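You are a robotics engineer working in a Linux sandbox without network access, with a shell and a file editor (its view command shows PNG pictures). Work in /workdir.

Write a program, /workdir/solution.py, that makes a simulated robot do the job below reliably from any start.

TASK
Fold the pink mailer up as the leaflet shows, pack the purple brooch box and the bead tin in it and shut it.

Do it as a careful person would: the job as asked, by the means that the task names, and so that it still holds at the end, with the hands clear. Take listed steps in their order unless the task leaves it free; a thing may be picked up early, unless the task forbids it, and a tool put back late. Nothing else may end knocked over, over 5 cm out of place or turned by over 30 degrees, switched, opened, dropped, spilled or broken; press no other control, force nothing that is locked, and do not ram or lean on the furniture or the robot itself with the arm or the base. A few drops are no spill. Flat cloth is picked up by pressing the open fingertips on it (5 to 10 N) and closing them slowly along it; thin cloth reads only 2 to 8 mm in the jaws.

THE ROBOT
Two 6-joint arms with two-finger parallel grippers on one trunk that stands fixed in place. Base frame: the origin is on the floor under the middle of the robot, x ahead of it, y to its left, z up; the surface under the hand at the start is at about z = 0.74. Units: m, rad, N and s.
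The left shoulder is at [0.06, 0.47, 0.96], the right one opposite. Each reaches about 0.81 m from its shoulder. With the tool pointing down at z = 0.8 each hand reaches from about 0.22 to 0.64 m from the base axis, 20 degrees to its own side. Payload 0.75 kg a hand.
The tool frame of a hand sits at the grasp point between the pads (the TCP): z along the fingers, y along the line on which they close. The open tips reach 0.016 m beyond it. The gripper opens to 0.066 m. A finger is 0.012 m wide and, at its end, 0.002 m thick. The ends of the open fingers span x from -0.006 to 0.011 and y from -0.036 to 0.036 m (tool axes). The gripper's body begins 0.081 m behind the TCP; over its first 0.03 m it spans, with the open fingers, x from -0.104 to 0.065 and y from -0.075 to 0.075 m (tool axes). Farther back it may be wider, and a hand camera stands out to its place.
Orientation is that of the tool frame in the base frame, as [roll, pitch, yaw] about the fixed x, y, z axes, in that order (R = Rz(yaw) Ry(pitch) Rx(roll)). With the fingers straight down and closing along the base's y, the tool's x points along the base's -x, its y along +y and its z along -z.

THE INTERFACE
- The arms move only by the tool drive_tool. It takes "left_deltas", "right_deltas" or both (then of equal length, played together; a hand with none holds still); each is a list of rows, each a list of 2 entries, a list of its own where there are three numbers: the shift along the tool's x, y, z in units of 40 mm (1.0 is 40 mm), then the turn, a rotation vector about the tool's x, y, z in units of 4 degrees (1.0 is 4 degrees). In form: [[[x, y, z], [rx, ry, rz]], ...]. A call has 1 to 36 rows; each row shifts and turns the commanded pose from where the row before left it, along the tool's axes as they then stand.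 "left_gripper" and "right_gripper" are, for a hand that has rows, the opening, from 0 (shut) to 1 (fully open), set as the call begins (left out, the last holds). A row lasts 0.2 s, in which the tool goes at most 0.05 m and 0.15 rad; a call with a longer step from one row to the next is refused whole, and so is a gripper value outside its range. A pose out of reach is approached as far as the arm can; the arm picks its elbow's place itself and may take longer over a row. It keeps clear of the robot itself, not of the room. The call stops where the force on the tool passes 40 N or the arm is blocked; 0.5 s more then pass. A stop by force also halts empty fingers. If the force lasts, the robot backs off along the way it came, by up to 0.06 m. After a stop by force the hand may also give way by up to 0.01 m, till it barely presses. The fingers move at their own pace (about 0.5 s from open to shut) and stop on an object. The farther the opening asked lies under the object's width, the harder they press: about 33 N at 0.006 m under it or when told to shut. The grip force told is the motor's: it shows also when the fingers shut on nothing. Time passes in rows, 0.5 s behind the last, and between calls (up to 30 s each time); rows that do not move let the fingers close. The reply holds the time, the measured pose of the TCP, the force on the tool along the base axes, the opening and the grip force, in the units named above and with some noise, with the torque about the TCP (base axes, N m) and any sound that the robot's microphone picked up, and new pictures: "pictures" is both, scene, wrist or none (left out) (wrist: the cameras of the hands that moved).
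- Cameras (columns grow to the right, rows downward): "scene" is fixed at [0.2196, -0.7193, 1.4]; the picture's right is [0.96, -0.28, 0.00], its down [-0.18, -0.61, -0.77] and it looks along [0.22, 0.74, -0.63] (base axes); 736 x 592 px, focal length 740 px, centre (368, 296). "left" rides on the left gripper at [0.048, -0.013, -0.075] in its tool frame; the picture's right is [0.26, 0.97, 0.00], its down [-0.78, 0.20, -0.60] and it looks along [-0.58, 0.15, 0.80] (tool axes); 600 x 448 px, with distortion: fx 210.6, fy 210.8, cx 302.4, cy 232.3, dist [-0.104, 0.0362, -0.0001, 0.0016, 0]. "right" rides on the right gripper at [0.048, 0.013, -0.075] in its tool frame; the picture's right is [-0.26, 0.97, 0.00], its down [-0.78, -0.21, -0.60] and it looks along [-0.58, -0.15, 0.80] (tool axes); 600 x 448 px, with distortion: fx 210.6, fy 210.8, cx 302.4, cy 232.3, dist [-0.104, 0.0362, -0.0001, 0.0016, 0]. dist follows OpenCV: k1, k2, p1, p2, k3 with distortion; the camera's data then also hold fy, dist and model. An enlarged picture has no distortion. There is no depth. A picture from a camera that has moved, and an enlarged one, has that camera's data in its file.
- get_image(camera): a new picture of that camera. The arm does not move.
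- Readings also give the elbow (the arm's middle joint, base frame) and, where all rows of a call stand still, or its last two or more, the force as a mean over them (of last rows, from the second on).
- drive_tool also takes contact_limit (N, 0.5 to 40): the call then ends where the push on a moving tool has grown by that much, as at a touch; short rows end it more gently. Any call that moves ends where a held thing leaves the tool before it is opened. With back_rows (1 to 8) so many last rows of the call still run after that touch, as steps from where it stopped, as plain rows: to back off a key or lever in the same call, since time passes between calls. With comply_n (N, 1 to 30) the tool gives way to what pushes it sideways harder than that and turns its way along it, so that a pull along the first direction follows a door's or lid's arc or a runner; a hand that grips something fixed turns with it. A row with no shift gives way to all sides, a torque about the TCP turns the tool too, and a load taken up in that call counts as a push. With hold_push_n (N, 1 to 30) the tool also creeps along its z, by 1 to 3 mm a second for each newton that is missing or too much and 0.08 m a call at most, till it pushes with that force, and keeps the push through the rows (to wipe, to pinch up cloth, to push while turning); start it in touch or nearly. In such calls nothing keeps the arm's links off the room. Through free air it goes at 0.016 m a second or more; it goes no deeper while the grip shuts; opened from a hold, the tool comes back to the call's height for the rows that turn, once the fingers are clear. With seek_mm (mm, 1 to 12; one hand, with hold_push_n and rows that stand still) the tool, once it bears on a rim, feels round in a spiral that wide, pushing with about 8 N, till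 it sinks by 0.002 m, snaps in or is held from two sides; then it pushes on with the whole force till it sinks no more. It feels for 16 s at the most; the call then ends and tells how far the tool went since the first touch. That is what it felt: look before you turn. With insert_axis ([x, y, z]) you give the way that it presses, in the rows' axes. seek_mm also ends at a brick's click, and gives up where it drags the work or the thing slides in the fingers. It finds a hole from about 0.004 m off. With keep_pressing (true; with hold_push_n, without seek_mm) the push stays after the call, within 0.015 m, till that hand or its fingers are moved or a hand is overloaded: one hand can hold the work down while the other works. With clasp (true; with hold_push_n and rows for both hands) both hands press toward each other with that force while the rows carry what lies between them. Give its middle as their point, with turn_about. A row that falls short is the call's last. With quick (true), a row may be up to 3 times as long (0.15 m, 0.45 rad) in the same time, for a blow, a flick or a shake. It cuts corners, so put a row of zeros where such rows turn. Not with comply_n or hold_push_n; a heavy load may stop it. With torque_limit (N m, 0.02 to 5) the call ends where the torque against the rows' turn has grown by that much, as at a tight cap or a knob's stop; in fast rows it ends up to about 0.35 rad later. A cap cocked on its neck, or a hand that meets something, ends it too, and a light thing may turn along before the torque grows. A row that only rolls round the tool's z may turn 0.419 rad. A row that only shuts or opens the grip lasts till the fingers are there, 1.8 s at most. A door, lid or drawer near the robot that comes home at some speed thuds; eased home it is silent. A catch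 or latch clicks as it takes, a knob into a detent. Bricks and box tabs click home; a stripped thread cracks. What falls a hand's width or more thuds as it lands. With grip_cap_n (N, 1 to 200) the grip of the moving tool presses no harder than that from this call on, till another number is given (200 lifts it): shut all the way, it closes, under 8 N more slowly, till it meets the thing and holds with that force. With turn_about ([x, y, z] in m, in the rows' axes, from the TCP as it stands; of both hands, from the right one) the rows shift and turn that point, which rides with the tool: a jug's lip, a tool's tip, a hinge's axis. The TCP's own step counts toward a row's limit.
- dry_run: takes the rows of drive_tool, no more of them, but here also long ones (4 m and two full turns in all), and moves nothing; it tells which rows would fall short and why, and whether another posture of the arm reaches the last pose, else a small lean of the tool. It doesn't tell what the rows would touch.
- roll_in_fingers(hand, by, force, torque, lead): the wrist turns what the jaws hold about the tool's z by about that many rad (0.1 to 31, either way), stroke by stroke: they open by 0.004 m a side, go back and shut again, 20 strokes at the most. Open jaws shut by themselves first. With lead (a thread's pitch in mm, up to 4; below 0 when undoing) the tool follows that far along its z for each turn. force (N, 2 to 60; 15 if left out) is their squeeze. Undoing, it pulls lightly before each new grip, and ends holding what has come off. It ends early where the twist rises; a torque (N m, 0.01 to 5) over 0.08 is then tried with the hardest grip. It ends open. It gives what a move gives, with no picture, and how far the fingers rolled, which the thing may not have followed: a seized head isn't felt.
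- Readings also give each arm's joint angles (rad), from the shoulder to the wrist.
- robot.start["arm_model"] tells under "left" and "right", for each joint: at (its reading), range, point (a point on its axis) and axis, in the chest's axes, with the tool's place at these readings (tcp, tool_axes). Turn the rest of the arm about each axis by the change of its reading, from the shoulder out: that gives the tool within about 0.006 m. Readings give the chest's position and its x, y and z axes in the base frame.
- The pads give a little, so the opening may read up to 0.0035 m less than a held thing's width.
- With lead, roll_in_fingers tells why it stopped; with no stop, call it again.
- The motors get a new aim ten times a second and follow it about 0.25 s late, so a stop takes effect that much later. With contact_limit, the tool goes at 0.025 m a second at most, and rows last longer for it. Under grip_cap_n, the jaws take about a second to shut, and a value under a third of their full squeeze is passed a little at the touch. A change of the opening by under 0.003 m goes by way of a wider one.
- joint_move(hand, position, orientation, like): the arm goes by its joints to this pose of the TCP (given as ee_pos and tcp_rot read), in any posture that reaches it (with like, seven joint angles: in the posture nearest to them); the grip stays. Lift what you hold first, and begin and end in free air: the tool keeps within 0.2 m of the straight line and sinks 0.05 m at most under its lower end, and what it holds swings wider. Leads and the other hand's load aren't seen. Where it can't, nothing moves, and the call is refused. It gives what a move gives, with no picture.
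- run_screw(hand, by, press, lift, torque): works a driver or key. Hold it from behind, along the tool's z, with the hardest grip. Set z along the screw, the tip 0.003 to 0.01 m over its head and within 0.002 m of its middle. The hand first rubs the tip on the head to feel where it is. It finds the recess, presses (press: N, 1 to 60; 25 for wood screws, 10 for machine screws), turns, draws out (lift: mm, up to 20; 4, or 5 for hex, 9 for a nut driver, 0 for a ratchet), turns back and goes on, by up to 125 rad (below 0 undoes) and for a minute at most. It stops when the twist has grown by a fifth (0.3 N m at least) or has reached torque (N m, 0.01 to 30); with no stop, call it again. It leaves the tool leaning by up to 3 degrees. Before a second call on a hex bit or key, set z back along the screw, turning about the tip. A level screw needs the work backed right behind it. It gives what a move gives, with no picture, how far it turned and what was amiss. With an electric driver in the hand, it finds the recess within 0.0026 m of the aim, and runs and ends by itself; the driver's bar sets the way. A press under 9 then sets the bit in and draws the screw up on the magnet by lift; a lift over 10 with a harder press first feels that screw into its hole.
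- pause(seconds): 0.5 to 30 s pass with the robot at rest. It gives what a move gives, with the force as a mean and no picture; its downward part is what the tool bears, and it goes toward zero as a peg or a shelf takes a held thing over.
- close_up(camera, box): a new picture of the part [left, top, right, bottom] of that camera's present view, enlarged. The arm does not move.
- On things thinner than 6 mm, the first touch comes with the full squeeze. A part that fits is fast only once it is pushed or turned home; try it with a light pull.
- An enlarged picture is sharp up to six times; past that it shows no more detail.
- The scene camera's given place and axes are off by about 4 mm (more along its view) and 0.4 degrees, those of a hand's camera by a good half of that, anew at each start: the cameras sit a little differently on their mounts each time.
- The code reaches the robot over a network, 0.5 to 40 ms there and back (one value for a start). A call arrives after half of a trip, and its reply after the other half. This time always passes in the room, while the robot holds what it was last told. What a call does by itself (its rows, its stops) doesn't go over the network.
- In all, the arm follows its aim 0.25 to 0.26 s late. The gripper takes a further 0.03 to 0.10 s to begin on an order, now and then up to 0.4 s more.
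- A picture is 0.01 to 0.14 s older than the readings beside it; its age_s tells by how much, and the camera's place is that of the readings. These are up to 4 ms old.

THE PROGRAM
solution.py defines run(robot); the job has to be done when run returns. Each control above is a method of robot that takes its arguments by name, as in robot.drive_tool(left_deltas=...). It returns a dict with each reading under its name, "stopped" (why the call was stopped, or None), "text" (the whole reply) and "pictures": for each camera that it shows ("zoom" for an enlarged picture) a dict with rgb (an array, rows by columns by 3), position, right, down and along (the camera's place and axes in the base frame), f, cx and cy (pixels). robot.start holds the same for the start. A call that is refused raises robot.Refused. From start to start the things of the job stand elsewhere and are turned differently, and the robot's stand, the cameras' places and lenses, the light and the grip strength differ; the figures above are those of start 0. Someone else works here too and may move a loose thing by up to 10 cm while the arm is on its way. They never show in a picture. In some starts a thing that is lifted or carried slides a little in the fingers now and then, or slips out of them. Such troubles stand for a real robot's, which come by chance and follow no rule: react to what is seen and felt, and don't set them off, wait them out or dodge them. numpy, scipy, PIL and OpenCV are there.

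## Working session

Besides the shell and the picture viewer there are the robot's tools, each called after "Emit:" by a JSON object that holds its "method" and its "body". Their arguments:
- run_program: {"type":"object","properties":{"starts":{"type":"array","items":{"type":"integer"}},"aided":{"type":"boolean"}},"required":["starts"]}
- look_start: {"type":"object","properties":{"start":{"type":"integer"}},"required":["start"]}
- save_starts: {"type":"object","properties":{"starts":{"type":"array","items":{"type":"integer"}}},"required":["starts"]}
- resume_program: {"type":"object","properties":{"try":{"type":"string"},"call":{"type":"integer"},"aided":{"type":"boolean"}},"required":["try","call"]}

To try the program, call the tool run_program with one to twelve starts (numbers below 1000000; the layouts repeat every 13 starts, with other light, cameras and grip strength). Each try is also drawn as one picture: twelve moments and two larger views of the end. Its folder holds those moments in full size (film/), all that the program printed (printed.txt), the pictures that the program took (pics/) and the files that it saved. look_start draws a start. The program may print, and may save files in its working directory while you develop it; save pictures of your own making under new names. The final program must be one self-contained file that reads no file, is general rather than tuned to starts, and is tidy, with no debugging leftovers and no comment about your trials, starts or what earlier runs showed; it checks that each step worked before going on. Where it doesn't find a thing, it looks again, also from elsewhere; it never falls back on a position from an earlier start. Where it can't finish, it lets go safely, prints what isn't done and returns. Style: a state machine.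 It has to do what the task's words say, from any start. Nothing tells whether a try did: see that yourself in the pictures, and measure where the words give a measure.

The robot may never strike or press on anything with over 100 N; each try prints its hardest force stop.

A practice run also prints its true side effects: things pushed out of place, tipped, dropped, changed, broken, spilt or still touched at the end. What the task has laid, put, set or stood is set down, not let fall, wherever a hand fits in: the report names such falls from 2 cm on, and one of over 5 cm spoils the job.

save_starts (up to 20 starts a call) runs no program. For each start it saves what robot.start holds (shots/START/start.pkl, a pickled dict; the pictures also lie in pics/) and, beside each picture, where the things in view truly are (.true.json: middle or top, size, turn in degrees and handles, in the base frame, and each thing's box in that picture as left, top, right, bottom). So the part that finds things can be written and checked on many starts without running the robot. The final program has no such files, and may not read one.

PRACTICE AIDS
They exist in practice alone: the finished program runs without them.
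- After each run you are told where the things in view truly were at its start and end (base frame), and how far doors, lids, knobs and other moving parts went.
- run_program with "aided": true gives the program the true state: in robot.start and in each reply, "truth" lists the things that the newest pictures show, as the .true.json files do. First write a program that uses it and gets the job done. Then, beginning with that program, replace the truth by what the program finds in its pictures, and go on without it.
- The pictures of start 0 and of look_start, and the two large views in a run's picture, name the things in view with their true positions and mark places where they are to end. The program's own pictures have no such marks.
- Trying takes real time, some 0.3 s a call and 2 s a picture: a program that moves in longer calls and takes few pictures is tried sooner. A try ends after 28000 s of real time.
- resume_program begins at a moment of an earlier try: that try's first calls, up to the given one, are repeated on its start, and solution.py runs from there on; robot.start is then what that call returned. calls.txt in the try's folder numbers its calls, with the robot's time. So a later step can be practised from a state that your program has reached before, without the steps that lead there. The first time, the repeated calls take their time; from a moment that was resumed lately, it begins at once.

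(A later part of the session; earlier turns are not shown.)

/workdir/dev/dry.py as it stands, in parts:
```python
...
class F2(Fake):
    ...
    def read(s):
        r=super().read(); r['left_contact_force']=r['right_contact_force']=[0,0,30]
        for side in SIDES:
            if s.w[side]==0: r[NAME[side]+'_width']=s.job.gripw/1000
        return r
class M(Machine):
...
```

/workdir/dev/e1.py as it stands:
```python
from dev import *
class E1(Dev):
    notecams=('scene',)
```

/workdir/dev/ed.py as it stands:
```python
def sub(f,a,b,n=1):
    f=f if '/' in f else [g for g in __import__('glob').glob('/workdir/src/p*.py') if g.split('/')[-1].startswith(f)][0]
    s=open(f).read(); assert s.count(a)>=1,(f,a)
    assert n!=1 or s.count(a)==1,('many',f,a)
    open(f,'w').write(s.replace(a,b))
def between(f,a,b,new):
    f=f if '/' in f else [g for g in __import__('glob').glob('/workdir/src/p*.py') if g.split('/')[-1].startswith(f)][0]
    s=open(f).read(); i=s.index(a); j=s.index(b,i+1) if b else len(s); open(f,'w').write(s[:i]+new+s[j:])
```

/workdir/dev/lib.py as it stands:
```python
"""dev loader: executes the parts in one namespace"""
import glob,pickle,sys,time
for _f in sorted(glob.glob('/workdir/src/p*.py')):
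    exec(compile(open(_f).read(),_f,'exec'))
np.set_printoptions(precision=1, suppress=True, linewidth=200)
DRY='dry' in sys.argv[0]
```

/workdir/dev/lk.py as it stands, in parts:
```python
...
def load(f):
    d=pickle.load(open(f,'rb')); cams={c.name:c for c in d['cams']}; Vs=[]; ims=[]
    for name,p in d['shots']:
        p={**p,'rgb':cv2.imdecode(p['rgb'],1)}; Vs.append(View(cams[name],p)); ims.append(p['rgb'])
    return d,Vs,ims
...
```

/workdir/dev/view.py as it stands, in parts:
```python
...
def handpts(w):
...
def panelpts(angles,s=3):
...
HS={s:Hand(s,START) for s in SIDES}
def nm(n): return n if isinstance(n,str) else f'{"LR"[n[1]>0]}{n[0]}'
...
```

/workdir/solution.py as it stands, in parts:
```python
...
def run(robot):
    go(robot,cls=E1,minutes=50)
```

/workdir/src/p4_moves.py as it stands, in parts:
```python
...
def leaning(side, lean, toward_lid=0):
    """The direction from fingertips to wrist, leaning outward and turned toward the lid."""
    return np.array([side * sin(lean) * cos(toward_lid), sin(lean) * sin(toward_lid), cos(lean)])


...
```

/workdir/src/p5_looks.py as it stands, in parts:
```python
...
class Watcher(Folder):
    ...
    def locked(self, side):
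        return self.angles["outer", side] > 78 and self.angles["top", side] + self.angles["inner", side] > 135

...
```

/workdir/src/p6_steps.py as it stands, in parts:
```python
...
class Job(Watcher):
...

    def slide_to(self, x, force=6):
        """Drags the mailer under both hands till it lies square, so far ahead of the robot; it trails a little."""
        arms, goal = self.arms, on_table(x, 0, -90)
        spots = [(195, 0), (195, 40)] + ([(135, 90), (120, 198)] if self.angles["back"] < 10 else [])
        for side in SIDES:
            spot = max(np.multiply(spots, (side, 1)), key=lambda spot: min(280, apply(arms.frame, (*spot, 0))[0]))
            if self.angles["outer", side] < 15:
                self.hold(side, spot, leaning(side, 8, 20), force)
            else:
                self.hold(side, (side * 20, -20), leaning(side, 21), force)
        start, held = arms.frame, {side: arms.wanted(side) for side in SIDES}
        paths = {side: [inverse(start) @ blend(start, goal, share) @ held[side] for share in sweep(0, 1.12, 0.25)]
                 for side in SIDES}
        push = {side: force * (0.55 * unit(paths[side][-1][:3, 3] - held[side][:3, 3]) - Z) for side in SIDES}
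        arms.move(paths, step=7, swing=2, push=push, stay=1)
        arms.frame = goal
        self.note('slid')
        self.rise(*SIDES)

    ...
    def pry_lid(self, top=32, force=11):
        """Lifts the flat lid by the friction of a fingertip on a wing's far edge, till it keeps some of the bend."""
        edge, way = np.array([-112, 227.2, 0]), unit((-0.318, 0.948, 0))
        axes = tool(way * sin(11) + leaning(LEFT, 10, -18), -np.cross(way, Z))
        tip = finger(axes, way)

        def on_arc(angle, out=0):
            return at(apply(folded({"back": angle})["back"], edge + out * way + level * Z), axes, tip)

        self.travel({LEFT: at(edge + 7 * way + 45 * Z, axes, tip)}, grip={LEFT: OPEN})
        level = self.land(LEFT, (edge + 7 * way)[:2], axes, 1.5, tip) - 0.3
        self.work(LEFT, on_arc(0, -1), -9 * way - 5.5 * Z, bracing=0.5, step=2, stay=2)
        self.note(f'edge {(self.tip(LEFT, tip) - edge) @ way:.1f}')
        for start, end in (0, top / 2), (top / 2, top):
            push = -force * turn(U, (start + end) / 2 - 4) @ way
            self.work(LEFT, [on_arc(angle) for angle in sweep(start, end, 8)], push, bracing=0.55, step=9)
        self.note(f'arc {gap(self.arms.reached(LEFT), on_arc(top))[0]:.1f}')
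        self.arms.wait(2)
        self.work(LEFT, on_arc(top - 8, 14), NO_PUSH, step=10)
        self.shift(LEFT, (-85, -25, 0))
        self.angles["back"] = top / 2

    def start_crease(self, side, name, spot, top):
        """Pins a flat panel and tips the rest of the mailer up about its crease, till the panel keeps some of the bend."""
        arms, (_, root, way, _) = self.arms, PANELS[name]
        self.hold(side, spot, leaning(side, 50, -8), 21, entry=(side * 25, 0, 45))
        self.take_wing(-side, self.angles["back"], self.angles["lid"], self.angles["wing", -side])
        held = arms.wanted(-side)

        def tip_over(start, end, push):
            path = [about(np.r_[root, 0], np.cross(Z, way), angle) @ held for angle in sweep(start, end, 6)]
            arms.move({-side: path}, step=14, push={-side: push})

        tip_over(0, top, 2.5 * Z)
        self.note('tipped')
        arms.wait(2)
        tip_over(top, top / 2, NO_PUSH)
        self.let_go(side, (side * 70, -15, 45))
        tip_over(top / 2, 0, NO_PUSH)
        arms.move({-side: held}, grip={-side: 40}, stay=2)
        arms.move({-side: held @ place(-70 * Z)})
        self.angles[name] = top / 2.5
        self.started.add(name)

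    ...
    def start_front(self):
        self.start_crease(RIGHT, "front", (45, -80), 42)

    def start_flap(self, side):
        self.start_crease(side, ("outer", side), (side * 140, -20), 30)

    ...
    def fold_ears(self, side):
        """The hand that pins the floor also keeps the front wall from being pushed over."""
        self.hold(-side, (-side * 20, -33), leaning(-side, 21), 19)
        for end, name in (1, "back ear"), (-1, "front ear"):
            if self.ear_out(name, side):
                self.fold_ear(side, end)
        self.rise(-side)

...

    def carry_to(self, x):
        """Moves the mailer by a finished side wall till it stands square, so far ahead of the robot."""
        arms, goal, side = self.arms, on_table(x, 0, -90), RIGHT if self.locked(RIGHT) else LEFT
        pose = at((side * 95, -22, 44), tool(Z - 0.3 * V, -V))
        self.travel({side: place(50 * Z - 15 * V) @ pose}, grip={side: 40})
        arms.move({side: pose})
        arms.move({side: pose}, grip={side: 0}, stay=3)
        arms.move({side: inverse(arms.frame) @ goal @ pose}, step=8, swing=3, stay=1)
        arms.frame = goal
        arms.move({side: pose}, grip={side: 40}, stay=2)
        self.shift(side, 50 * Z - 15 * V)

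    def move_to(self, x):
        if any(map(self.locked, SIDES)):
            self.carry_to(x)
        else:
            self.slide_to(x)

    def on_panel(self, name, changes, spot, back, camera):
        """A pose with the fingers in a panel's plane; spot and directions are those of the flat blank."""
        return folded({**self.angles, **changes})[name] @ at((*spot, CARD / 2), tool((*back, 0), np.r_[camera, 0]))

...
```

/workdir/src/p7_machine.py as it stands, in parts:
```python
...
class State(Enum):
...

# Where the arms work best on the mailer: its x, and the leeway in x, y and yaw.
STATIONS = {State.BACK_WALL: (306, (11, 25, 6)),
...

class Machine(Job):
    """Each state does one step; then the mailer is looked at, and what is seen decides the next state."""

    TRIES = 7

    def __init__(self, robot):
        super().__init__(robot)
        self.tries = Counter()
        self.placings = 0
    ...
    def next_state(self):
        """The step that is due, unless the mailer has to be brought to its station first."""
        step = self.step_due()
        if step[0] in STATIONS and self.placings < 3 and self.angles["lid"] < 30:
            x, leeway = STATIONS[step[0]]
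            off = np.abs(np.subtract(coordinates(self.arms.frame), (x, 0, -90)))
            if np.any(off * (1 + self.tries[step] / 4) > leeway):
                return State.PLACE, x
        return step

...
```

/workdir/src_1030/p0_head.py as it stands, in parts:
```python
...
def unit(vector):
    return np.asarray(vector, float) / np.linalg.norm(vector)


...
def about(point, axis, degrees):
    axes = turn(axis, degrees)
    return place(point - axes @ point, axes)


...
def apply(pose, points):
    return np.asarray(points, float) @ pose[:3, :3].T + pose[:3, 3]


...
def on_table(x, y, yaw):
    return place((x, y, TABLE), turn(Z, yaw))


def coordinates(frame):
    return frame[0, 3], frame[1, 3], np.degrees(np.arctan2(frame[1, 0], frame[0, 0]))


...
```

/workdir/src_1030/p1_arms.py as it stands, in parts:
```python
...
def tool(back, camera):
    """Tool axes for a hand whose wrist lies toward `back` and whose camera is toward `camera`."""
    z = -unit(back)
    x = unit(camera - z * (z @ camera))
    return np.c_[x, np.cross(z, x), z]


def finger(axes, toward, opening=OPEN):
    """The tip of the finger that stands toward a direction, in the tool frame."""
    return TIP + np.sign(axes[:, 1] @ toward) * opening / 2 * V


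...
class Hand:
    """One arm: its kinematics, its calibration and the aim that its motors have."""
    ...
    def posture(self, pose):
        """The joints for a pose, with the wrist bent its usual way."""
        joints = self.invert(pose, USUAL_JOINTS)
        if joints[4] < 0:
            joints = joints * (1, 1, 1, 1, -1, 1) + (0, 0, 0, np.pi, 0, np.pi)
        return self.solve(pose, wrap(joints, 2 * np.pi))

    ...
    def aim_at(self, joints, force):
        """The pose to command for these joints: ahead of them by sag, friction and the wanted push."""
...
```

```bash
cd /workdir/dev; cat > /tmp/t1.py <<'E'
import sys; sys.path.insert(0,'/workdir/dev')
from view import *
A={n:0 for n in CREASES}; A.update(back=82)
def chk(tag,pose,name,top,A,w=0):
    _,root,way,_=PANELS[name]; T=about(np.r_[root,0],np.cross(Z,way),top)
    PP=panelpts({**A,name:top}); H={k:apply(pose,p) for k,p in handpts(w).items()}; c=[]
    for k,p in H.items():
        for n,q in PP.items():
            d=cKDTree(apply(T,q)).query(p)[0].min()-1.4
            if d<22 and n!=name: c.append(f'{k}/{nm(n)}={d:.0f}')
        if k!='finger' and p[:,2].min()<20: c.append(f'{k}/table={p[:,2].min():.0f}')
    print(tag,*c)
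for spot in (45,-80),(45,-88):
  for lean,az,cam in (40,-8,Z),(36,-20,Z),(45,-15,V):
    chk(f'front {spot} {lean} {az} {cam}',at((*spot,4),tool(leaning(1,lean,az),cam)),'front',42,A)
B={**A,'front':82,**{(n,s):80 for n in('back ear','front ear') for s in SIDES}}
for spot in (135,-20),(142,-20):
  for lean,az,cam in (40,-8,Z),(48,-12,-V),(42,-12,-V):
    chk(f'flap {spot} {lean} {az} {cam}',at((*spot,4),tool(leaning(1,lean,az),cam)),('outer',1),30,B)
E
python /tmp/t1.py
```

```text
front (45, -80) 40 -8 [0. 0. 1.] finger/floor=13 finger/Rfront ear=20 finger/Router=20 rail/Router=17 brk/Rinner=22 brk/table=16
front (45, -80) 36 -20 [0. 0. 1.] finger/floor=14 finger/Rfront ear=22
front (45, -80) 45 -15 [0. 1. 0.] finger/floor=10 finger/Rfront ear=19 finger/Router=20 rail/Rfront ear=21 rail/table=20
front (45, -88) 40 -8 [0. 0. 1.] finger/floor=20 finger/Rfront ear=20 brk/table=16
front (45, -88) 36 -20 [0. 0. 1.] finger/floor=22 finger/Rfront ear=22
front (45, -88) 45 -15 [0. 1. 0.] finger/floor=18 finger/Rfront ear=19 rail/table=20
flap (135, -20) 40 -8 [0. 0. 1.] finger/Rback ear=21 finger/Rfront ear=11 finger/Rtop=8 finger/Rinner=11 brk/table=16
flap (135, -20) 48 -12 [-0. -1. -0.] finger/Rfront ear=18 finger/Rtop=8 finger/Rinner=10 rail/table=14 brk/Rwing=5
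flap (135, -20) 42 -12 [-0. -1. -0.] finger/Rfront ear=15 finger/Rtop=10 finger/Rinner=13 brk/Rwing=2
flap (142, -20) 40 -8 [0. 0. 1.] finger/Rfront ear=17 finger/Rtop=4 finger/Rinner=7 brk/table=16
flap (142, -20) 48 -12 [-0. -1. -0.] finger/Rtop=5 finger/Rinner=8 rail/table=14 brk/Rwing=11
flap (142, -20) 42 -12 [-0. -1. -0.] finger/Rfront ear=21 finger/Rtop=7 finger/Rinner=10 brk/Rwing=2
```

```bash
cd /workdir/dev; python - <<'E'
from ed import *
sub('p6','leaning(side, 50, -8), 21, entry=(side * 25, 0, 45))','leaning(side, 38, -14), 21, entry=(side * 25, 0, 45))')
sub('p6','(45, -80), 42)','(45, -82), 42)')
sub('p6','(side * 140, -20), 30)','(side * 141, -20), 30)')
sub('p6','(-side * 20, -33), leaning','(-side * 20, -32), leaning')
E
for e in "0 0 0" "20 9 6" "-20 -9 -6" "20 -9 -6" "-20 9 6" "20 9 -6" "-20 9 -6"; do echo "# $e"; python dry.py $e 2>&1 | grep -E "^==|total|Error|Trying|Trace|raise_back|pry_lid|start_crease" | grep -vE "finger/(.wing|lid|tuck)=[-0-9]+( .finger/(.wing|lid|tuck)=[-0-9]+)*$" | awk '/^==/{h=$0; next} {if(h!=""){print h; h=""}; print}' | cut -c1-160; done
```

```text
# 0 0 0
== 206s FRONT_CREASE [424.  20. -95.]
211s start_front:141>start_crease:71 R pitch=12
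212s start_front:141>start_crease:71 R pitch=10
213s start_front:141>start_crease:71 R pitch=10
214s start_front:141>start_crease:71 R pitch=11
231s start_front:141>start_crease:83 R pitch=10
232s start_front:141>start_crease:83 R pitch=11
== 891s SHUT [380.   0. -90.]
total 940 s 426 calls
# 20 9 6
== 260s FRONT_CREASE [431.  -1. -89.]
266s start_front:141>start_crease:71 R pitch=17
267s start_front:141>start_crease:71 R pitch=17
268s start_front:141>start_crease:71 R pitch=17
285s start_front:141>start_crease:83 R pitch=17
286s start_front:141>start_crease:83 R pitch=18
== 946s SHUT [389. -20. -84.]
Trying to shut the lid: the right arm cannot take the joint angles [ 23.  70.  27.  76. 105. -28.].
total 970 s 438 calls
# -20 -9 -6
== 234s FRONT_CREASE [414.  20. -96.]
239s start_front:141>start_crease:71 R pitch=10
240s start_front:141>start_crease:71 R pitch=9
241s start_front:141>start_crease:71 R pitch=9
242s start_front:141>start_crease:71 R pitch=9
259s start_front:141>start_crease:83 R pitch=9
260s start_front:141>start_crease:83 R pitch=9
== 921s SHUT [371.  20. -96.]
total 970 s 438 calls
# 20 -9 -6
== 123s BACK_WALL [297. -20. -96.]
Trying to raise the back wall: the left hand cannot reach its place.
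== 230s BACK_WALL [297. -20. -96.]
Trying to raise the back wall: the left hand cannot reach its place.
== 337s BACK_WALL [297. -20. -96.]
Trying to raise the back wall: the left hand cannot reach its place.
== 444s BACK_WALL [297. -20. -96.]
Trying to raise the back wall: the left hand cannot reach its place.
== 551s BACK_WALL [297. -20. -96.]
Trying to raise the back wall: the left hand cannot reach its place.
== 658s BACK_WALL [297. -20. -96.]
Trying to raise the back wall: the left hand cannot reach its place.
== 765s BACK_WALL [297. -20. -96.]
Trying to raise the back wall: the left hand cannot reach its place.
== 872s BACK_WALL [297. -20. -96.]
Traceback (most recent call last):
# -20 9 6
== 881s TUCK [389.  20. -84.]
Trying to bend the tuck flap: the right hand cannot reach its place.
== 906s TUCK [389.  20. -84.]
Trying to bend the tuck flap: the right hand cannot reach its place.
== 977s TUCK [389.  20. -84.]
Trying to bend the tuck flap: the right hand cannot reach its place.
== 1048s TUCK [389.  20. -84.]
Trying to bend the tuck flap: the right hand cannot reach its place.
== 1119s TUCK [389.  20. -84.]
Trying to bend the tuck flap: the right hand cannot reach its place.
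== 1190s TUCK [389.  20. -84.]
Trying to bend the tuck flap: the right hand cannot reach its place.
== 1261s TUCK [389.  20. -84.]
Trying to bend the tuck flap: the right hand cannot reach its place.
== 1332s TUCK [389.  20. -84.]
Traceback (most recent call last):
# 20 9 -6
== 123s BACK_WALL [315. -20. -96.]
Trying to raise the back wall: the left hand cannot reach its place.
== 230s BACK_WALL [315. -20. -96.]
Trying to raise the back wall: the left hand cannot reach its place.
== 337s BACK_WALL [315. -20. -96.]
Trying to raise the back wall: the left hand cannot reach its place.
== 444s BACK_WALL [315. -20. -96.]
Trying to raise the back wall: the left hand cannot reach its place.
== 551s BACK_WALL [315. -20. -96.]
Trying to raise the back wall: the left hand cannot reach its place.
== 658s BACK_WALL [315. -20. -96.]
Trying to raise the back wall: the left hand cannot reach its place.
== 765s BACK_WALL [315. -20. -96.]
Trying to raise the back wall: the left hand cannot reach its place.
== 872s BACK_WALL [315. -20. -96.]
Traceback (most recent call last):
# -20 9 -6
== 123s BACK_WALL [315.  20. -96.]
134s raise_back:110>pry_lid:55 L elbow=30 L limit=4
135s raise_back:110>pry_lid:56 L limit=2 L elbow=31
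136s raise_back:110>pry_lid:56 L limit=1 L elbow=31
138s raise_back:110>pry_lid:57 L limit=1 L elbow=32
140s raise_back:110>pry_lid:61 L limit=4 L elbow=37
141s raise_back:110>pry_lid:61 L elbow=41
144s raise_back:110>pry_lid:64 L elbow=36
== 234s FRONT_CREASE [432.  20. -96.]
239s start_front:141>start_crease:71 R pitch=11
240s start_front:141>start_crease:71 R pitch=10
241s start_front:141>start_crease:71 R pitch=10
242s start_front:141>start_crease:71 R pitch=10
259s start_front:141>start_crease:83 R pitch=10
260s start_front:141>start_crease:83 R pitch=10
== 919s SHUT [389.  20. -96.]
total 969 s 438 calls
```

```bash
cd /workdir; python - <<'E'
import json,glob,numpy as np
P={1:((68,137),(218,112)),2:((98,249),(192,135)),3:((268,121),(330,192)),4:((262,132),(335,207)),5:((338,157),(420,284)),6:((299,175),(398,302)),7:((320,133),(417,262)),8:((287,149),(363,214)),9:((197,101),(320,149)),10:((235,158),(311,215)),11:((306,131),(430,259)),12:((312,149),(418,286))}
for s,pp in P.items():
    c=json.load(open([f for f in glob.glob(f'shots/{s}/pics/*scene.json')][0]))
    p,r,d,a=[np.array(c[k]) for k in('position','right','down','along')]; o=[]
    for px in np.array(pp)*736/480:
        ray=a+r*(px[0]-c['cx'])/c['f']+d*(px[1]-c['cy'])/c['f']; t=(0.74-p[2])/ray[2]; o.append(((p+t*ray)*1000)[:2])
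    o=np.array(o); print(s,o.round().tolist(),'x at y=0,100,150,200:',np.interp([0,100,150,200],o[::-1,1],o[::-1,0]).round())
E
cd dev; cat > /tmp/t2.py <<'E'
import sys; sys.path.insert(0,'/workdir/dev')
from view import *
h=HS[LEFT]
edge, way = np.array([-112, 227.2, 0]), unit((-0.318, 0.948, 0))
for out,lean,az in (11,10,-18),(8,14,-18),(6,18,-18),(8,20,-18):
  axes = tool(way * sin(out) + leaning(LEFT, lean, az), -np.cross(way, Z)); tip=finger(axes,way)
  print(out,lean,az)
  for x,y,yaw in (306,0,-90),(318,-20,-96),(318,0,-96),(318,20,-96),(318,20,-92),(318,40,-92),(306,40,-88):
    try: q=np.degrees(h.posture(on_table(x,y,yaw)@at(edge+7*way,axes,tip))).round()
    except Trouble as t: q='no'
    print('   ',x,y,yaw,q)
print(np.degrees(h.limits).round())
E
python /tmp/t2.py
```

```text
1 [[745.0, 369.0], [647.0, -41.0]] x at y=0,100,150,200: [657. 680. 692. 704.]
2 [[712.0, 206.0], [631.0, -236.0]] x at y=0,100,150,200: [674. 693. 702. 711.]
3 [[663.0, 320.0], [626.0, -78.0]] x at y=0,100,150,200: [633. 642. 647. 652.]
4 [[693.0, 399.0], [652.0, -54.0]] x at y=0,100,150,200: [657. 666. 670. 675.]
5 [[678.0, 175.0], [678.0, -230.0]] x at y=0,100,150,200: [678. 678. 678. 678.]
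6 [[656.0, 143.0], [670.0, -268.0]] x at y=0,100,150,200: [661. 658. 656. 656.]
7 [[661.0, 253.0], [707.0, -195.0]] x at y=0,100,150,200: [687. 677. 671. 666.]
8 [[630.0, 292.0], [703.0, -105.0]] x at y=0,100,150,200: [684. 665. 656. 647.]
9 [[679.0, 327.0], [631.0, -53.0]] x at y=0,100,150,200: [638. 651. 657. 663.]
10 [[673.0, 353.0], [615.0, -42.0]] x at y=0,100,150,200: [622. 636. 643. 650.]
11 [[700.0, 281.0], [723.0, -184.0]] x at y=0,100,150,200: [714. 709. 707. 704.]
12 [[607.0, 202.0], [736.0, -193.0]] x at y=0,100,150,200: [673. 640. 624. 608.]
11 10 -18
    306 0 -90 [ 34.  61.  48.  16.  70. -42.]
    318 -20 -96 no
    318 0 -96 no
    318 20 -96 no
    318 20 -92 [ 32.  63.  43.  15.  74. -45.]
    318 40 -92 [ 30.  60.  50.  16.  71. -47.]
    306 40 -88 [ 30.  54.  63.  16.  64. -46.]
8 14 -18
    306 0 -90 [ 34.  56.  58.  17.  61. -44.]
    318 -20 -96 no
    318 0 -96 [ 34.  67.  36.  16.  73. -47.]
    318 20 -96 [ 33.  63.  44.  17.  69. -49.]
    318 20 -92 [ 32.  58.  54.  17.  64. -48.]
    318 40 -92 [ 30.  56.  59.  18.  62. -50.]
    306 40 -88 [ 30.  50.  71.  19.  55. -49.]
6 18 -18
    306 0 -90 [ 33.  53.  65.  20.  53. -48.]
    318 -20 -96 [ 35.  66.  39.  18.  66. -47.]
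    318 0 -96 [ 34.  62.  47.  19.  63. -50.]
    318 20 -96 [ 32.  59.  53.  20.  61. -53.]
    318 20 -92 [ 31.  55.  62.  20.  56. -51.]
    318 40 -92 [ 30.  53.  66.  21.  54. -54.]
    306 40 -88 [ 29.  48.  77.  22.  48. -53.]
8 20 -18
    306 0 -90 [ 32.  53.  65.  24.  53. -51.]
    318 -20 -96 [ 34.  66.  39.  21.  67. -49.]
    318 0 -96 [ 33.  63.  47.  22.  64. -52.]
    318 20 -96 [ 31.  60.  53.  23.  62. -55.]
    318 20 -92 [ 30.  55.  62.  24.  56. -54.]
    318 40 -92 [ 28.  53.  66.  24.  55. -57.]
    306 40 -88 [ 28.  48.  77.  26.  49. -56.]
[[-175.  175.]
 [-104.   70.]
 [   2.  178.]
 [-175.  175.]
 [-105.  126.]
 [-175.  175.]]
```

```bash
cd /workdir/dev; python - <<'E'
from ed import *
sub('p6','axes = tool(way * sin(11) + leaning(LEFT, 10, -18),','axes = tool(way * sin(8) + leaning(LEFT, 14, -18),')
sub('p6','''    def slide_to(self, x, force=6):
        """Drags the mailer under both hands till it lies square, so far ahead of the robot; it trails a little."""
        arms, goal = self.arms, on_table(x, 0, -90)
''','''    def slide_to(self, goal, force=6):
        """Drags the mailer under both hands; it trails a little."""
        arms = self.arms
''')
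sub('p6','''    def carry_to(self, x):
        """Moves the mailer by a finished side wall till it stands square, so far ahead of the robot."""
        arms, goal, side = self.arms, on_table(x, 0, -90), RIGHT if self.locked(RIGHT) else LEFT
''','''    def carry_to(self, goal):
        """Moves the mailer by a finished side wall."""
        arms, side = self.arms, RIGHT if self.locked(RIGHT) else LEFT
''')
between('p6','    def move_to(self, x):','    def on_panel','''    def move_to(self, station):
        if any(map(self.locked, SIDES)):
            self.carry_to(on_table(*station))
        else:
            self.slide_to(on_table(*station))

''')
between('p7','# Where the arms work best','class Machine','''# Where the arms work best on the mailer: its x, y and yaw, and the leeway in each.
STATIONS = {State.BACK_WALL: ((305, 25, -88), (10, 18, 5)),
            **dict.fromkeys((State.FRONT_CREASE, State.FRONT_WALL), ((423, 0, -90), (15, 24, 9))),
            **dict.fromkeys((State.EARS, State.FLAP_CREASE, State.FLAP, State.SIDE_WALL), ((418, 0, -90), (22, 30, 11))),
            **dict.fromkeys((State.WINGS, State.WING, State.TUCK, State.PACK, State.SHUT), ((378, 0, -91), (15, 22, 6)))}


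''')
sub('p7','''            x, leeway = STATIONS[step[0]]
            off = np.abs(np.subtract(coordinates(self.arms.frame), (x, 0, -90)))''','''            station, leeway = STATIONS[step[0]]
            off = np.abs(np.subtract(coordinates(self.arms.frame), station))''')
sub('p7','return State.PLACE, x','return State.PLACE, station')
E
cat > corners.py <<'E'
"""each step at the corners of its station's leeway"""
from dry import *
import itertools,copy,dry as D
class F3(F2):
    def drive_tool(s,**kw):
        for side in SIDES:
            if NAME[side]+'_gripper' in kw: s.w[side]=66*kw[NAME[side]+'_gripper']
            h=s.job.arms.hands[side]
            for q in s.rows[side]:
                m=np.degrees(np.minimum(q-h.limits[:,0],h.limits[:,1]-q)); s.lim[side]=min(s.lim[side],(m.min().round(),m.argmin())); s.pit[side]=min(s.pit[side],np.degrees(abs(q[4])).round())
            s.rows[side]=[]
        return s.read()
f=F3(); f.lim={s:(99,0) for s in SIDES}; f.pit={s:99 for s in SIDES}
D.J=j=M(f); f.job=j; j.places={'brooch box':on_table(400,395,90),'bead tin':on_table(400,-395,90)}
for side,h in j.arms.hands.items():
    def row(q,F,h=h,side=side):
        if sys._getframe(1).f_code.co_name=='play': f.rows[side].append(q)
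        return Hand.aim_at(h,q,F)
    h.aim_at=row
snaps=[]; e=j.entered
def ent(step):
    import io,contextlib
    with contextlib.redirect_stdout(io.StringIO()): e(step)
    if step[0] in STATIONS: snaps.append((step,dict(j.angles),{s:(h.joints,h.aim) for s,h in j.arms.hands.items()},j.gripw))
j.entered=ent; j.run()
for step,A,Q,w in snaps:
    if len(sys.argv)>1 and step[0].name not in sys.argv: continue
    st,lee=STATIONS[step[0]]; o=[]
    for c in itertools.product((-1,1),repeat=3):
        j.angles=dict(A); j.gripw=w; j.arms.frame=on_table(*(np.array(st)+np.multiply(c,lee))); j.ears_folded=set()
        for s,h in j.arms.hands.items(): h.joints,h.aim=Q[s]; h.push=np.zeros(3)
        f.lim={s:(99,0) for s in SIDES}; f.pit={s:99 for s in SIDES}; tag=''.join('-+'[k>0] for k in c)
        try:
            j.act(*step); m=''.join(f' {"LR"[s>0]}lim{f.lim[s][1]}={f.lim[s][0]:.0f}' for s in SIDES if f.lim[s][0]<4)+''.join(f' {"LR"[s>0]}pit={f.pit[s]:.0f}' for s in SIDES if f.pit[s]<8)
            if m: o.append(tag+m)
        except Trouble as t:
            import traceback; o.append(tag+' FAIL '+str(t)[4:9]+':'+str([x.lineno for x in traceback.extract_tb(t.__traceback__) if 'p6' in x.filename]))
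    print(step[0].name,*step[1:],' | '.join(o))
E
time python corners.py
```

```text
BACK_WALL 
FRONT_CREASE -+- Rpit=6 | ++- Rpit=7
FRONT_WALL 
EARS -1 
EARS 1 
FLAP_CREASE -1 +++ FAIL right:[144, 79, 77]
FLAP -1 
SIDE_WALL -1 --+ Rlim5=3
FLAP_CREASE 1 
FLAP 1 
SIDE_WALL 1 -+- Llim5=3
WINGS 
WING -1 
WING 1 
TUCK +++ FAIL right:[374]
PACK brooch box 
PACK bead tin 
SHUT -++ FAIL right:[484] | +-+ FAIL right:[484] | +++ FAIL right:[484]
real	0m36.929s
user	0m36.928s
sys	0m0.040s
```

```bash
cd /workdir/dev; python - <<'E'
from ed import *
sub('p6','leaning(side, 38, -14), 21','leaning(side, 34, -6), 21')
sub('p7','((378, 0, -91), (15, 22, 6))','((376, -3, -92), (14, 20, 5))')
sub('p6','(side * 141, -20), 30)','(side * 143, -20), 30)')
E
python corners.py; sed -i 's/for lean,az,cam in (40,-8,Z),(36,-20,Z),(45,-15,V):/for lean,az,cam in (34,-6,Z),:/; s/for lean,az,cam in (40,-8,Z),(48,-12,-V),(42,-12,-V):/for lean,az,cam in (34,-6,Z),:/' /tmp/t1.py; python /tmp/t1.py; python dry.py 2>&1 | grep -E "total|Error|Trying|Trace|raise_back|pry_lid|start_crease"| cut -c1-150; cat ../solution.py
```

```text
BACK_WALL 
FRONT_CREASE 
FRONT_WALL 
EARS -1 
EARS 1 
FLAP_CREASE -1 +++ FAIL right:[144, 79, 77]
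FLAP -1 
SIDE_WALL -1 --+ Rlim5=3
FLAP_CREASE 1 
FLAP 1 
SIDE_WALL 1 -+- Llim5=3
WINGS 
WING -1 
WING 1 
TUCK 
PACK brooch box 
PACK bead tin 
SHUT +-+ Rlim1=3 | +++ FAIL right:[484]
front (45, -80) 34 -6 [0. 0. 1.] finger/floor=13 rail/back=19 rail/Rback ear=17 rail/Router=20 body/Rwing=17
front (45, -88) 34 -6 [0. 0. 1.] finger/floor=20 body/Rwing=22
flap (135, -20) 34 -6 [0. 0. 1.] finger/Rback ear=18 finger/Rfront ear=7 finger/Rtop=10 finger/Rinner=14
flap (142, -20) 34 -6 [0. 0. 1.] finger/Rfront ear=13 finger/Rtop=6 finger/Rinner=9
156s raise_back:111 Lfinger/Lwing=7
160s raise_back:113 Lfinger/Lwing=-1
211s start_front:141>start_crease:71 R pitch=17
213s start_front:141>start_crease:71 R pitch=16
214s start_front:141>start_crease:71 R pitch=16
222s start_front:141>start_crease:72 Lfinger/Lwing=-1
225s start_front:141>start_crease:79 Lfinger/Lwing=-1
230s start_front:141>start_crease:83 R pitch=17
232s start_front:141>start_crease:83 R pitch=17
234s start_front:141>start_crease:84 Lfinger/Lwing=-1
414s start_flap:144>start_crease:72 Rfinger/Rwing=-1
417s start_flap:144>start_crease:79 Rfinger/Rwing=-1 Rfinger/lid=-1 Rfinger/tuck=-1
421s start_flap:144>start_crease:82 Rfinger/tuck=-1 Rfinger/lid=-0 Rfinger/Rwing=6
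425s start_flap:144>start_crease:84 Rfinger/lid=-1 Rfinger/tuck=-1 Rfinger/Rwing=-1
556s start_flap:144>start_crease:72 Lfinger/Lwing=-1
558s start_flap:144>start_crease:79 Lfinger/Lwing=-1 Lfinger/lid=-1 Lfinger/tuck=-1
562s start_flap:144>start_crease:82 Lfinger/tuck=-1 Lfinger/lid=-1 Lfinger/Lwing=5
566s start_flap:144>start_crease:84 Lfinger/lid=-1 Lfinger/tuck=-1 Lfinger/Lwing=-1
total 939 s 426 calls
import sys
sys.path.insert(0,'/workdir/dev')
from e1 import *
def run(robot):
    go(robot,cls=E1,minutes=50)
```

Emit:
{"method": "run_program", "body": {"starts": [8,15,16,0], "aided": true}}

```text
start 8: the program ran to its end; ended at 445 s after 258 calls; force stops 2, the hardest at 40 N; side effects: none; picture: runs/079_start8/film.png
truly, at the start (base frame, m): pink mailer middle [0.348, 0.129, 0.741], turned -94.0 degrees; purple brooch box middle [0.313, 0.414, 0.749], turned -3.0 degrees; pink mailer inside top [0.352, 0.128, 0.743], turned -94.0 degrees; bead tin middle [0.401, -0.297, 0.748], turned 77.0 degrees; pink mailer right wall top middle [0.337, -0.034, 0.741], turned to 0.0 degrees (shut 90.0, open 0.0); pink mailer right outer wall middle [0.339, 0.0, 0.741], turned to 0.0 degrees (shut 90.0, open 0.0); pink mailer right inner wall middle [0.335, -0.067, 0.741], turned to 0.0 degrees (shut 90.0, open 0.0); pink mailer left back ear middle [0.446, 0.245, 0.741], turned to 0.0 degrees (shut 90.0, open 0.0); pink mailer right back ear middle [0.43, 0.001, 0.741], turned to 0.0 degrees (shut 90.0, open 0.0); pink mailer left inner wall middle [0.36, 0.324, 0.741], turned to 0.0 degrees (shut 90.0, open 0.0); pink mailer left wall top middle [0.358, 0.291, 0.741], turned to 0.0 degrees (shut 90.0, open 0.0); pink mailer right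 front ear middle [0.249, 0.012, 0.741], turned to -0.0 degrees (shut 90.0, open 0.0); pink mailer left lid wing middle [0.538, 0.226, 0.741], turned to 0.0 degrees (shut 90.0, open 0.0); pink mailer left outer wall middle [0.356, 0.257, 0.741], turned to 0.0 degrees (shut 90.0, open 0.0); pink mailer back wall middle [0.44, 0.123, 0.741], turned to -0.0 degrees (shut 90.0, open 0.0); pink mailer right lid wing middle [0.524, 0.007, 0.741], turned to 0.0 degrees (shut 90.0, open 0.0)
truly, at the end (base frame, m): pink mailer middle [0.306, 0.021, 0.742], turned -88.0 degrees; purple brooch box middle [0.408, 0.485, 0.749], turned -1.0 degrees; pink mailer inside top [0.31, 0.022, 0.743], turned -88.0 degrees; bead tin middle [0.402, -0.4, 0.748], turned 179.0 degrees; pink mailer left front ear middle [0.21, 0.14, 0.742], turned to 0.2 degrees (shut 90.0, open 0.0); pink mailer right front ear middle [0.22, -0.104, 0.742], turned to 0.4 degrees (shut 90.0, open 0.0); pink mailer right wall top middle [0.312, -0.141, 0.742], turned to -0.1 degrees (shut 90.0, open 0.0); pink mailer left outer wall middle [0.301, 0.15, 0.742], turned to 0.0 degrees (shut 90.0, open 0.0); pink mailer right outer wall middle [0.311, -0.108, 0.742], turned to 0.0 degrees (shut 90.0, open 0.0); pink mailer left wall top middle [0.299, 0.184, 0.742], turned to -0.1 degrees (shut 90.0, open 0.0); pink mailer right inner wall middle [0.313, -0.175, 0.742], turned to 0.1 degrees (shut 90.0, open 0.0); pink mailer left inner wall middle [0.298, 0.217, 0.742], turned to 0.1 degrees (shut 90.0, open 0.0); pink mailer front wall middle [0.214, 0.018, 0.742], turned to 0.9 degrees (shut 90.0, open 0.0); pink mailer left back ear middle [0.392, 0.147, 0.744], turned to 0.1 degrees (shut 90.0, open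 0.0); pink mailer right back ear middle [0.401, -0.097, 0.744], turned to 0.0 degrees (shut 90.0, open 0.0); pink mailer back wall middle [0.398, 0.025, 0.744], turned to 5.0 degrees (shut 90.0, open 0.0)
truly, parts that move: pink mailer right wall top turns from 90 (shut) to 0 (open) degrees: 0 at the start, -0.1 to 0 on the way, -0.1 at the end; pink mailer right outer wall turns from 90 (shut) to 0 (open) degrees: 0 at the start, -0.1 to 0.6 on the way, 0 at the end; pink mailer right inner wall turns from 90 (shut) to 0 (open) degrees: 0 at the start, 0 to 0.1 on the way, 0.1 at the end; pink mailer left back ear turns from 90 (shut) to 0 (open) degrees: 0 at the start, 0 to 0.1 on the way, 0.1 at the end; pink mailer right back ear turns from 90 (shut) to 0 (open) degrees: 0 at the start, 0 to 0.1 on the way, 0 at the end; pink mailer left inner wall turns from 90 (shut) to 0 (open) degrees: 0 at the start, 0 to 0.4 on the way, 0.1 at the end; pink mailer left wall top turns from 90 (shut) to 0 (open) degrees: 0 at the start, -0.2 to 0 on the way, -0.1 at the end; pink mailer right front ear turns from 90 (shut) to 0 (open) degrees: -0 at the start, -0 to 0.4 on the way, 0.4 at the end
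Trying to raise the back wall: stopped in row 3 (right hand): the force on the tool passed its limit at 40 N (the readings are from after the stop); the commanded pose is now the measured one.
Trying to raise the back wall: the card is not between the jaws.
Trying to raise the back wall: the card is not between the jaws.
Trying to raise the back wall: stopped in row 1 (right hand): the force on the tool passed its limit at 40 N (the readings are from after the stop); the commanded pose is now the measured one.

start 15: the program ran to its end; ended at 404 s after 234 calls; force stops 0; side effects: none; picture: runs/079_start15/film.png
truly, at the start (base frame, m): pink mailer middle [0.326, -0.003, 0.741], turned -96.0 degrees; purple brooch box middle [0.48, 0.297, 0.749], turned 43.0 degrees; pink mailer inside top [0.33, -0.004, 0.743], turned -96.0 degrees; bead tin middle [0.533, -0.305, 0.748], turned 106.0 degrees; pink mailer left outer wall middle [0.339, 0.125, 0.741], turned to 0.0 degrees (shut 90.0, open 0.0); pink mailer left wall top middle [0.342, 0.159, 0.741], turned to 0.0 degrees (shut 90.0, open 0.0); pink mailer right inner wall middle [0.306, -0.198, 0.741], turned to 0.0 degrees (shut 90.0, open 0.0); pink mailer right wall top middle [0.309, -0.165, 0.741], turned to 0.0 degrees (shut 90.0, open 0.0); pink mailer right back ear middle [0.403, -0.134, 0.741], turned to 0.0 degrees (shut 90.0, open 0.0); pink mailer left inner wall middle [0.346, 0.192, 0.741], turned to 0.0 degrees (shut 90.0, open 0.0); pink mailer left front ear middle [0.248, 0.128, 0.741], turned to -0.0 degrees (shut 90.0, open 0.0); pink mailer right outer wall middle [0.312, -0.132, 0.741], turned to 0.0 degrees (shut 90.0, open 0.0); pink mailer left back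 ear middle [0.428, 0.109, 0.741], turned to 0.0 degrees (shut 90.0, open 0.0); pink mailer front wall middle [0.234, 0.006, 0.741], turned to 0.0 degrees (shut 90.0, open 0.0); pink mailer right lid wing middle [0.497, -0.131, 0.741], turned to 0.0 degrees (shut 90.0, open 0.0); pink mailer back wall middle [0.417, -0.013, 0.741], turned to -0.0 degrees (shut 90.0, open 0.0)
truly, at the end (base frame, m): pink mailer middle [0.307, 0.02, 0.741], turned -89.0 degrees; purple brooch box middle [0.395, 0.396, 0.749], turned 0.0 degrees; pink mailer inside top [0.311, 0.02, 0.743], turned -89.0 degrees; bead tin middle [0.401, -0.397, 0.748], turned -180.0 degrees; pink mailer left front ear middle [0.215, 0.141, 0.742], turned to 0.1 degrees (shut 90.0, open 0.0); pink mailer right front ear middle [0.219, -0.104, 0.742], turned to 0.1 degrees (shut 90.0, open 0.0); pink mailer left outer wall middle [0.306, 0.149, 0.742], turned to 0.1 degrees (shut 90.0, open 0.0); pink mailer right wall top middle [0.31, -0.143, 0.742], turned to -0.1 degrees (shut 90.0, open 0.0); pink mailer right outer wall middle [0.309, -0.109, 0.742], turned to 0.1 degrees (shut 90.0, open 0.0); pink mailer left wall top middle [0.305, 0.183, 0.742], turned to -0.1 degrees (shut 90.0, open 0.0); pink mailer right inner wall middle [0.31, -0.176, 0.742], turned to 0.0 degrees (shut 90.0, open 0.0); pink mailer left inner wall middle [0.305, 0.216, 0.742], turned to 0.0 degrees (shut 90.0, open 0.0); pink mailer front wall middle [0.216, 0.019, 0.742], turned to 0.2 degrees (shut 90.0, open 0.0); pink mailer left back ear middle [0.396, 0.144, 0.743], turned to 0.1 degrees (shut 90.0, open 0.0); pink mailer right back ear middle [0.4, -0.101, 0.743], turned to 0.0 degrees (shut 90.0, open 0.0);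 pink mailer back wall middle [0.4, 0.021, 0.743], turned to 2.5 degrees (shut 90.0, open 0.0)
truly, parts that move: pink mailer left outer wall turns from 90 (shut) to 0 (open) degrees: 0 at the start, 0 to 0.1 on the way, 0.1 at the end; pink mailer left wall top turns from 90 (shut) to 0 (open) degrees: 0 at the start, -0.1 to 0 on the way, -0.1 at the end; pink mailer right inner wall turns from 90 (shut) to 0 (open) degrees: 0 at the start, 0 to 0.1 on the way, 0 at the end; pink mailer right wall top turns from 90 (shut) to 0 (open) degrees: 0 at the start, -0.1 to 0 on the way, -0.1 at the end; pink mailer right back ear turns from 90 (shut) to 0 (open) degrees: 0 at the start, 0 to 0 on the way, 0 at the end; pink mailer left inner wall turns from 90 (shut) to 0 (open) degrees: 0 at the start, 0 to 0.1 on the way, 0 at the end; pink mailer left front ear turns from 90 (shut) to 0 (open) degrees: -0 at the start, -0 to 0.1 on the way, 0.1 at the end; pink mailer right outer wall turns from 90 (shut) to 0 (open) degrees: 0 at the start, 0 to 0.1 on the way, 0.1 at the end
Trying to raise the back wall: the card is not between the jaws.
Trying to raise the back wall: the card is not between the jaws.
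Trying to raise the back wall: the card is not between the jaws.
Trying to raise the back wall: the card is not between the jaws.

start 16: the program ran to its end; ended at 1527 s after 885 calls; force stops 1, the hardest at 40 N; side effects: none; picture: runs/079_start16/film.png
truly, at the start (base frame, m): pink mailer middle [0.298, 0.054, 0.741], turned -85.0 degrees; purple brooch box middle [0.242, 0.352, 0.749], turned -39.0 degrees; pink mailer inside top [0.302, 0.055, 0.743], turned -85.0 degrees; bead tin middle [0.284, -0.28, 0.748], turned 73.0 degrees; pink mailer left back ear middle [0.378, 0.184, 0.741], turned to 0.0 degrees (shut 90.0, open 0.0); pink mailer left outer wall middle [0.287, 0.183, 0.741], turned to 0.0 degrees (shut 90.0, open 0.0); pink mailer left wall top middle [0.284, 0.216, 0.741], turned to 0.0 degrees (shut 90.0, open 0.0); pink mailer left inner wall middle [0.281, 0.25, 0.741], turned to 0.0 degrees (shut 90.0, open 0.0); pink mailer left lid wing middle [0.471, 0.18, 0.741], turned to 0.0 degrees (shut 90.0, open 0.0); pink mailer back wall middle [0.39, 0.063, 0.741], turned to -0.0 degrees (shut 90.0, open 0.0); pink mailer lid middle [0.48, 0.071, 0.741], turned to -0.0 degrees (shut 90.0, open 0.0); pink mailer left front ear middle [0.197, 0.168, 0.741], turned to -0.0 degrees (shut 90.0, open 0.0); pink mailer right outer wall middle [0.31, -0.074, 0.741], turned to 0.0 degrees (shut 90.0, open 0.0); pink mailer front wall middle [0.207, 0.046, 0.741], turned to 0.0 degrees (shut 90.0, open 0.0); pink mailer right wall top middle [0.313, -0.108, 0.741], turned to 0.0 degrees (shut 90.0, open 0.0); pink mailer right front ear middle [0.219, -0.076, 0.741], turned to -0.0 degrees (shut 90.0, open 0.0)
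truly, at the end (base frame, m): pink mailer middle [0.371, 0.003, 0.741], turned -93.0 degrees; pink mailer left wall top middle [0.375, 0.098, 0.803], turned to 88.2 degrees (shut 90.0, open 0.0); pink mailer right wall top middle [0.366, -0.092, 0.803], turned to 83.4 degrees (shut 90.0, open 0.0); pink mailer right front ear middle [0.329, -0.09, 0.773], turned to 89.5 degrees (shut 90.0, open 0.0); pink mailer left front ear middle [0.338, 0.1, 0.773], turned to 89.5 degrees (shut 90.0, open 0.0); pink mailer left outer wall middle [0.375, 0.101, 0.772], turned to 89.5 degrees (shut 90.0, open 0.0); pink mailer right outer wall middle [0.366, -0.096, 0.772], turned to 89.5 degrees (shut 90.0, open 0.0); pink mailer left inner wall middle [0.375, 0.094, 0.773], turned to 91.1 degrees (shut 90.0, open 0.0); pink mailer right inner wall middle [0.367, -0.088, 0.773], turned to 95.8 degrees (shut 90.0, open 0.0); pink mailer left lid wing middle [0.382, 0.089, 0.777], turned to 92.1 degrees (shut 90.0, open 0.0); pink mailer right lid wing middle [0.374, -0.083, 0.777], turned to 92.1 degrees (shut 90.0, open 0.0); pink mailer front wall middle [0.306, 0.006, 0.772], turned to 84.5 degrees (shut 90.0, open 0.0); pink mailer tuck flap middle [0.315, 0.005, 0.771], turned to 81.1 degrees (shut 90.0, open 0.0); pink mailer lid middle [0.378, 0.003, 0.8], turned to 97.6 degrees (shut 90.0, open 0.0); pink mailer back wall middle [0.435, 0.0, 0.772], turned to 84.6 degrees (shut 90.0, open 0.0)
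truly, parts that move: pink mailer left back ear turns from 90 (shut) to 0 (open) degrees: 0 at the start, -33.8 to 145 on the way, 89.5 at the end; pink mailer left outer wall turns from 90 (shut) to 0 (open) degrees: 0 at the start, -0.1 to 93.7 on the way, 89.5 at the end; pink mailer left wall top turns from 90 (shut) to 0 (open) degrees: 0 at the start, -0.2 to 88.8 on the way, 88.2 at the end; pink mailer left inner wall turns from 90 (shut) to 0 (open) degrees: 0 at the start, -0.1 to 120.9 on the way, 91.1 at the end; pink mailer left lid wing turns from 90 (shut) to 0 (open) degrees: 0 at the start, -11 to 161.4 on the way, 92.1 at the end; pink mailer back wall turns from 90 (shut) to 0 (open) degrees: -0 at the start, -0 to 149.9 on the way, 84.6 at the end; pink mailer lid turns from 90 (shut) to 0 (open) degrees: -0 at the start, -6.6 to 97.6 on the way, 97.6 at the end; pink mailer left front ear turns from 90 (shut) to 0 (open) degrees: -0 at the start, -23.2 to 133.1 on the way, 89.5 at the end
Trying to raise the back wall: stopped in row 6 (right hand): the force on the tool passed its limit at 40 N (the readings are from after the stop); the commanded pose is now the measured one.
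Trying to bend the front wall off the table: a pose is out of reach.
Trying to raise the front wall: a pose is out of reach.

start 0: the program ran to its end; ended at 1077 s after 625 calls; force stops 0; side effects: none; picture: runs/079_start0/film.png
truly, at the start (base frame, m): pink mailer middle [0.333, 0.057, 0.741], turned -123.0 degrees; purple brooch box middle [0.285, 0.367, 0.749], turned 43.0 degrees; pink mailer inside top [0.337, 0.055, 0.743], turned -123.0 degrees; bead tin middle [0.316, -0.266, 0.748], turned -38.0 degrees; pink mailer right back ear middle [0.343, -0.095, 0.741], turned to 0.0 degrees (shut 90.0, open 0.0); pink mailer left inner wall middle [0.44, 0.222, 0.741], turned to 0.0 degrees (shut 90.0, open 0.0); pink mailer left wall top middle [0.422, 0.194, 0.741], turned to 0.0 degrees (shut 90.0, open 0.0); pink mailer right outer wall middle [0.263, -0.051, 0.741], turned to 0.0 degrees (shut 90.0, open 0.0); pink mailer right wall top middle [0.245, -0.079, 0.741], turned to 0.0 degrees (shut 90.0, open 0.0); pink mailer left outer wall middle [0.404, 0.166, 0.741], turned to 0.0 degrees (shut 90.0, open 0.0); pink mailer right lid wing middle [0.428, -0.135, 0.741], turned to 0.0 degrees (shut 90.0, open 0.0); pink mailer back wall middle [0.411, 0.007, 0.741], turned to -0.0 degrees (shut 90.0, open 0.0); pink mailer right inner wall middle [0.227, -0.107, 0.741], turned to 0.0 degrees (shut 90.0, open 0.0); pink mailer left front ear middle [0.324, 0.209, 0.741], turned to -0.0 degrees (shut 90.0, open 0.0); pink mailer lid middle [0.487, -0.042, 0.741], turned to -0.0 degrees (shut 90.0, open 0.0); pink mailer right front ear middle [0.191, 0.004, 0.741], turned to -0.0 degrees (shut 90.0, open 0.0)
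truly, at the end (base frame, m): pink mailer middle [0.379, 0.0, 0.741], turned -93.0 degrees; pink mailer right wall top middle [0.374, -0.095, 0.803], turned to 86.5 degrees (shut 90.0, open 0.0); pink mailer left wall top middle [0.385, 0.095, 0.802], turned to 90.6 degrees (shut 90.0, open 0.0); pink mailer right front ear middle [0.337, -0.093, 0.773], turned to 89.5 degrees (shut 90.0, open 0.0); pink mailer left front ear middle [0.348, 0.097, 0.773], turned to 89.5 degrees (shut 90.0, open 0.0); pink mailer left lid wing middle [0.384, 0.087, 0.778], turned to 89.0 degrees (shut 90.0, open 0.0); pink mailer right lid wing middle [0.374, -0.086, 0.778], turned to 92.2 degrees (shut 90.0, open 0.0); pink mailer right outer wall middle [0.374, -0.099, 0.772], turned to 89.6 degrees (shut 90.0, open 0.0); pink mailer left outer wall middle [0.385, 0.098, 0.772], turned to 89.6 degrees (shut 90.0, open 0.0); pink mailer right inner wall middle [0.374, -0.092, 0.773], turned to 92.8 degrees (shut 90.0, open 0.0); pink mailer left inner wall middle [0.385, 0.091, 0.772], turned to 88.7 degrees (shut 90.0, open 0.0); pink mailer front wall middle [0.315, 0.003, 0.772], turned to 84.8 degrees (shut 90.0, open 0.0); pink mailer lid middle [0.38, 0.0, 0.8], turned to 90.9 degrees (shut 90.0, open 0.0); pink mailer tuck flap middle [0.32, 0.003, 0.771], turned to 88.5 degrees (shut 90.0, open 0.0); pink mailer back wall middle [0.44, -0.004, 0.772], turned to 91.3 degrees (shut 90.0, open 0.0)
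truly, parts that move: pink mailer right back ear turns from 90 (shut) to 0 (open) degrees: 0 at the start, -40.5 to 140.4 on the way, 89.6 at the end; pink mailer left inner wall turns from 90 (shut) to 0 (open) degrees: 0 at the start, -0.1 to 119.6 on the way, 88.7 at the end; pink mailer left wall top turns from 90 (shut) to 0 (open) degrees: 0 at the start, -0.2 to 91.7 on the way, 90.6 at the end; pink mailer right outer wall turns from 90 (shut) to 0 (open) degrees: 0 at the start, -0.1 to 90.9 on the way, 89.6 at the end; pink mailer right wall top turns from 90 (shut) to 0 (open) degrees: 0 at the start, -0.1 to 90.4 on the way, 86.5 at the end; pink mailer left outer wall turns from 90 (shut) to 0 (open) degrees: 0 at the start, -0.1 to 93.1 on the way, 89.6 at the end; pink mailer right lid wing turns from 90 (shut) to 0 (open) degrees: 0 at the start, 0 to 159.3 on the way, 92.2 at the end; pink mailer back wall turns from 90 (shut) to 0 (open) degrees: -0 at the start, -0 to 151.7 on the way, 91.3 at the end
```

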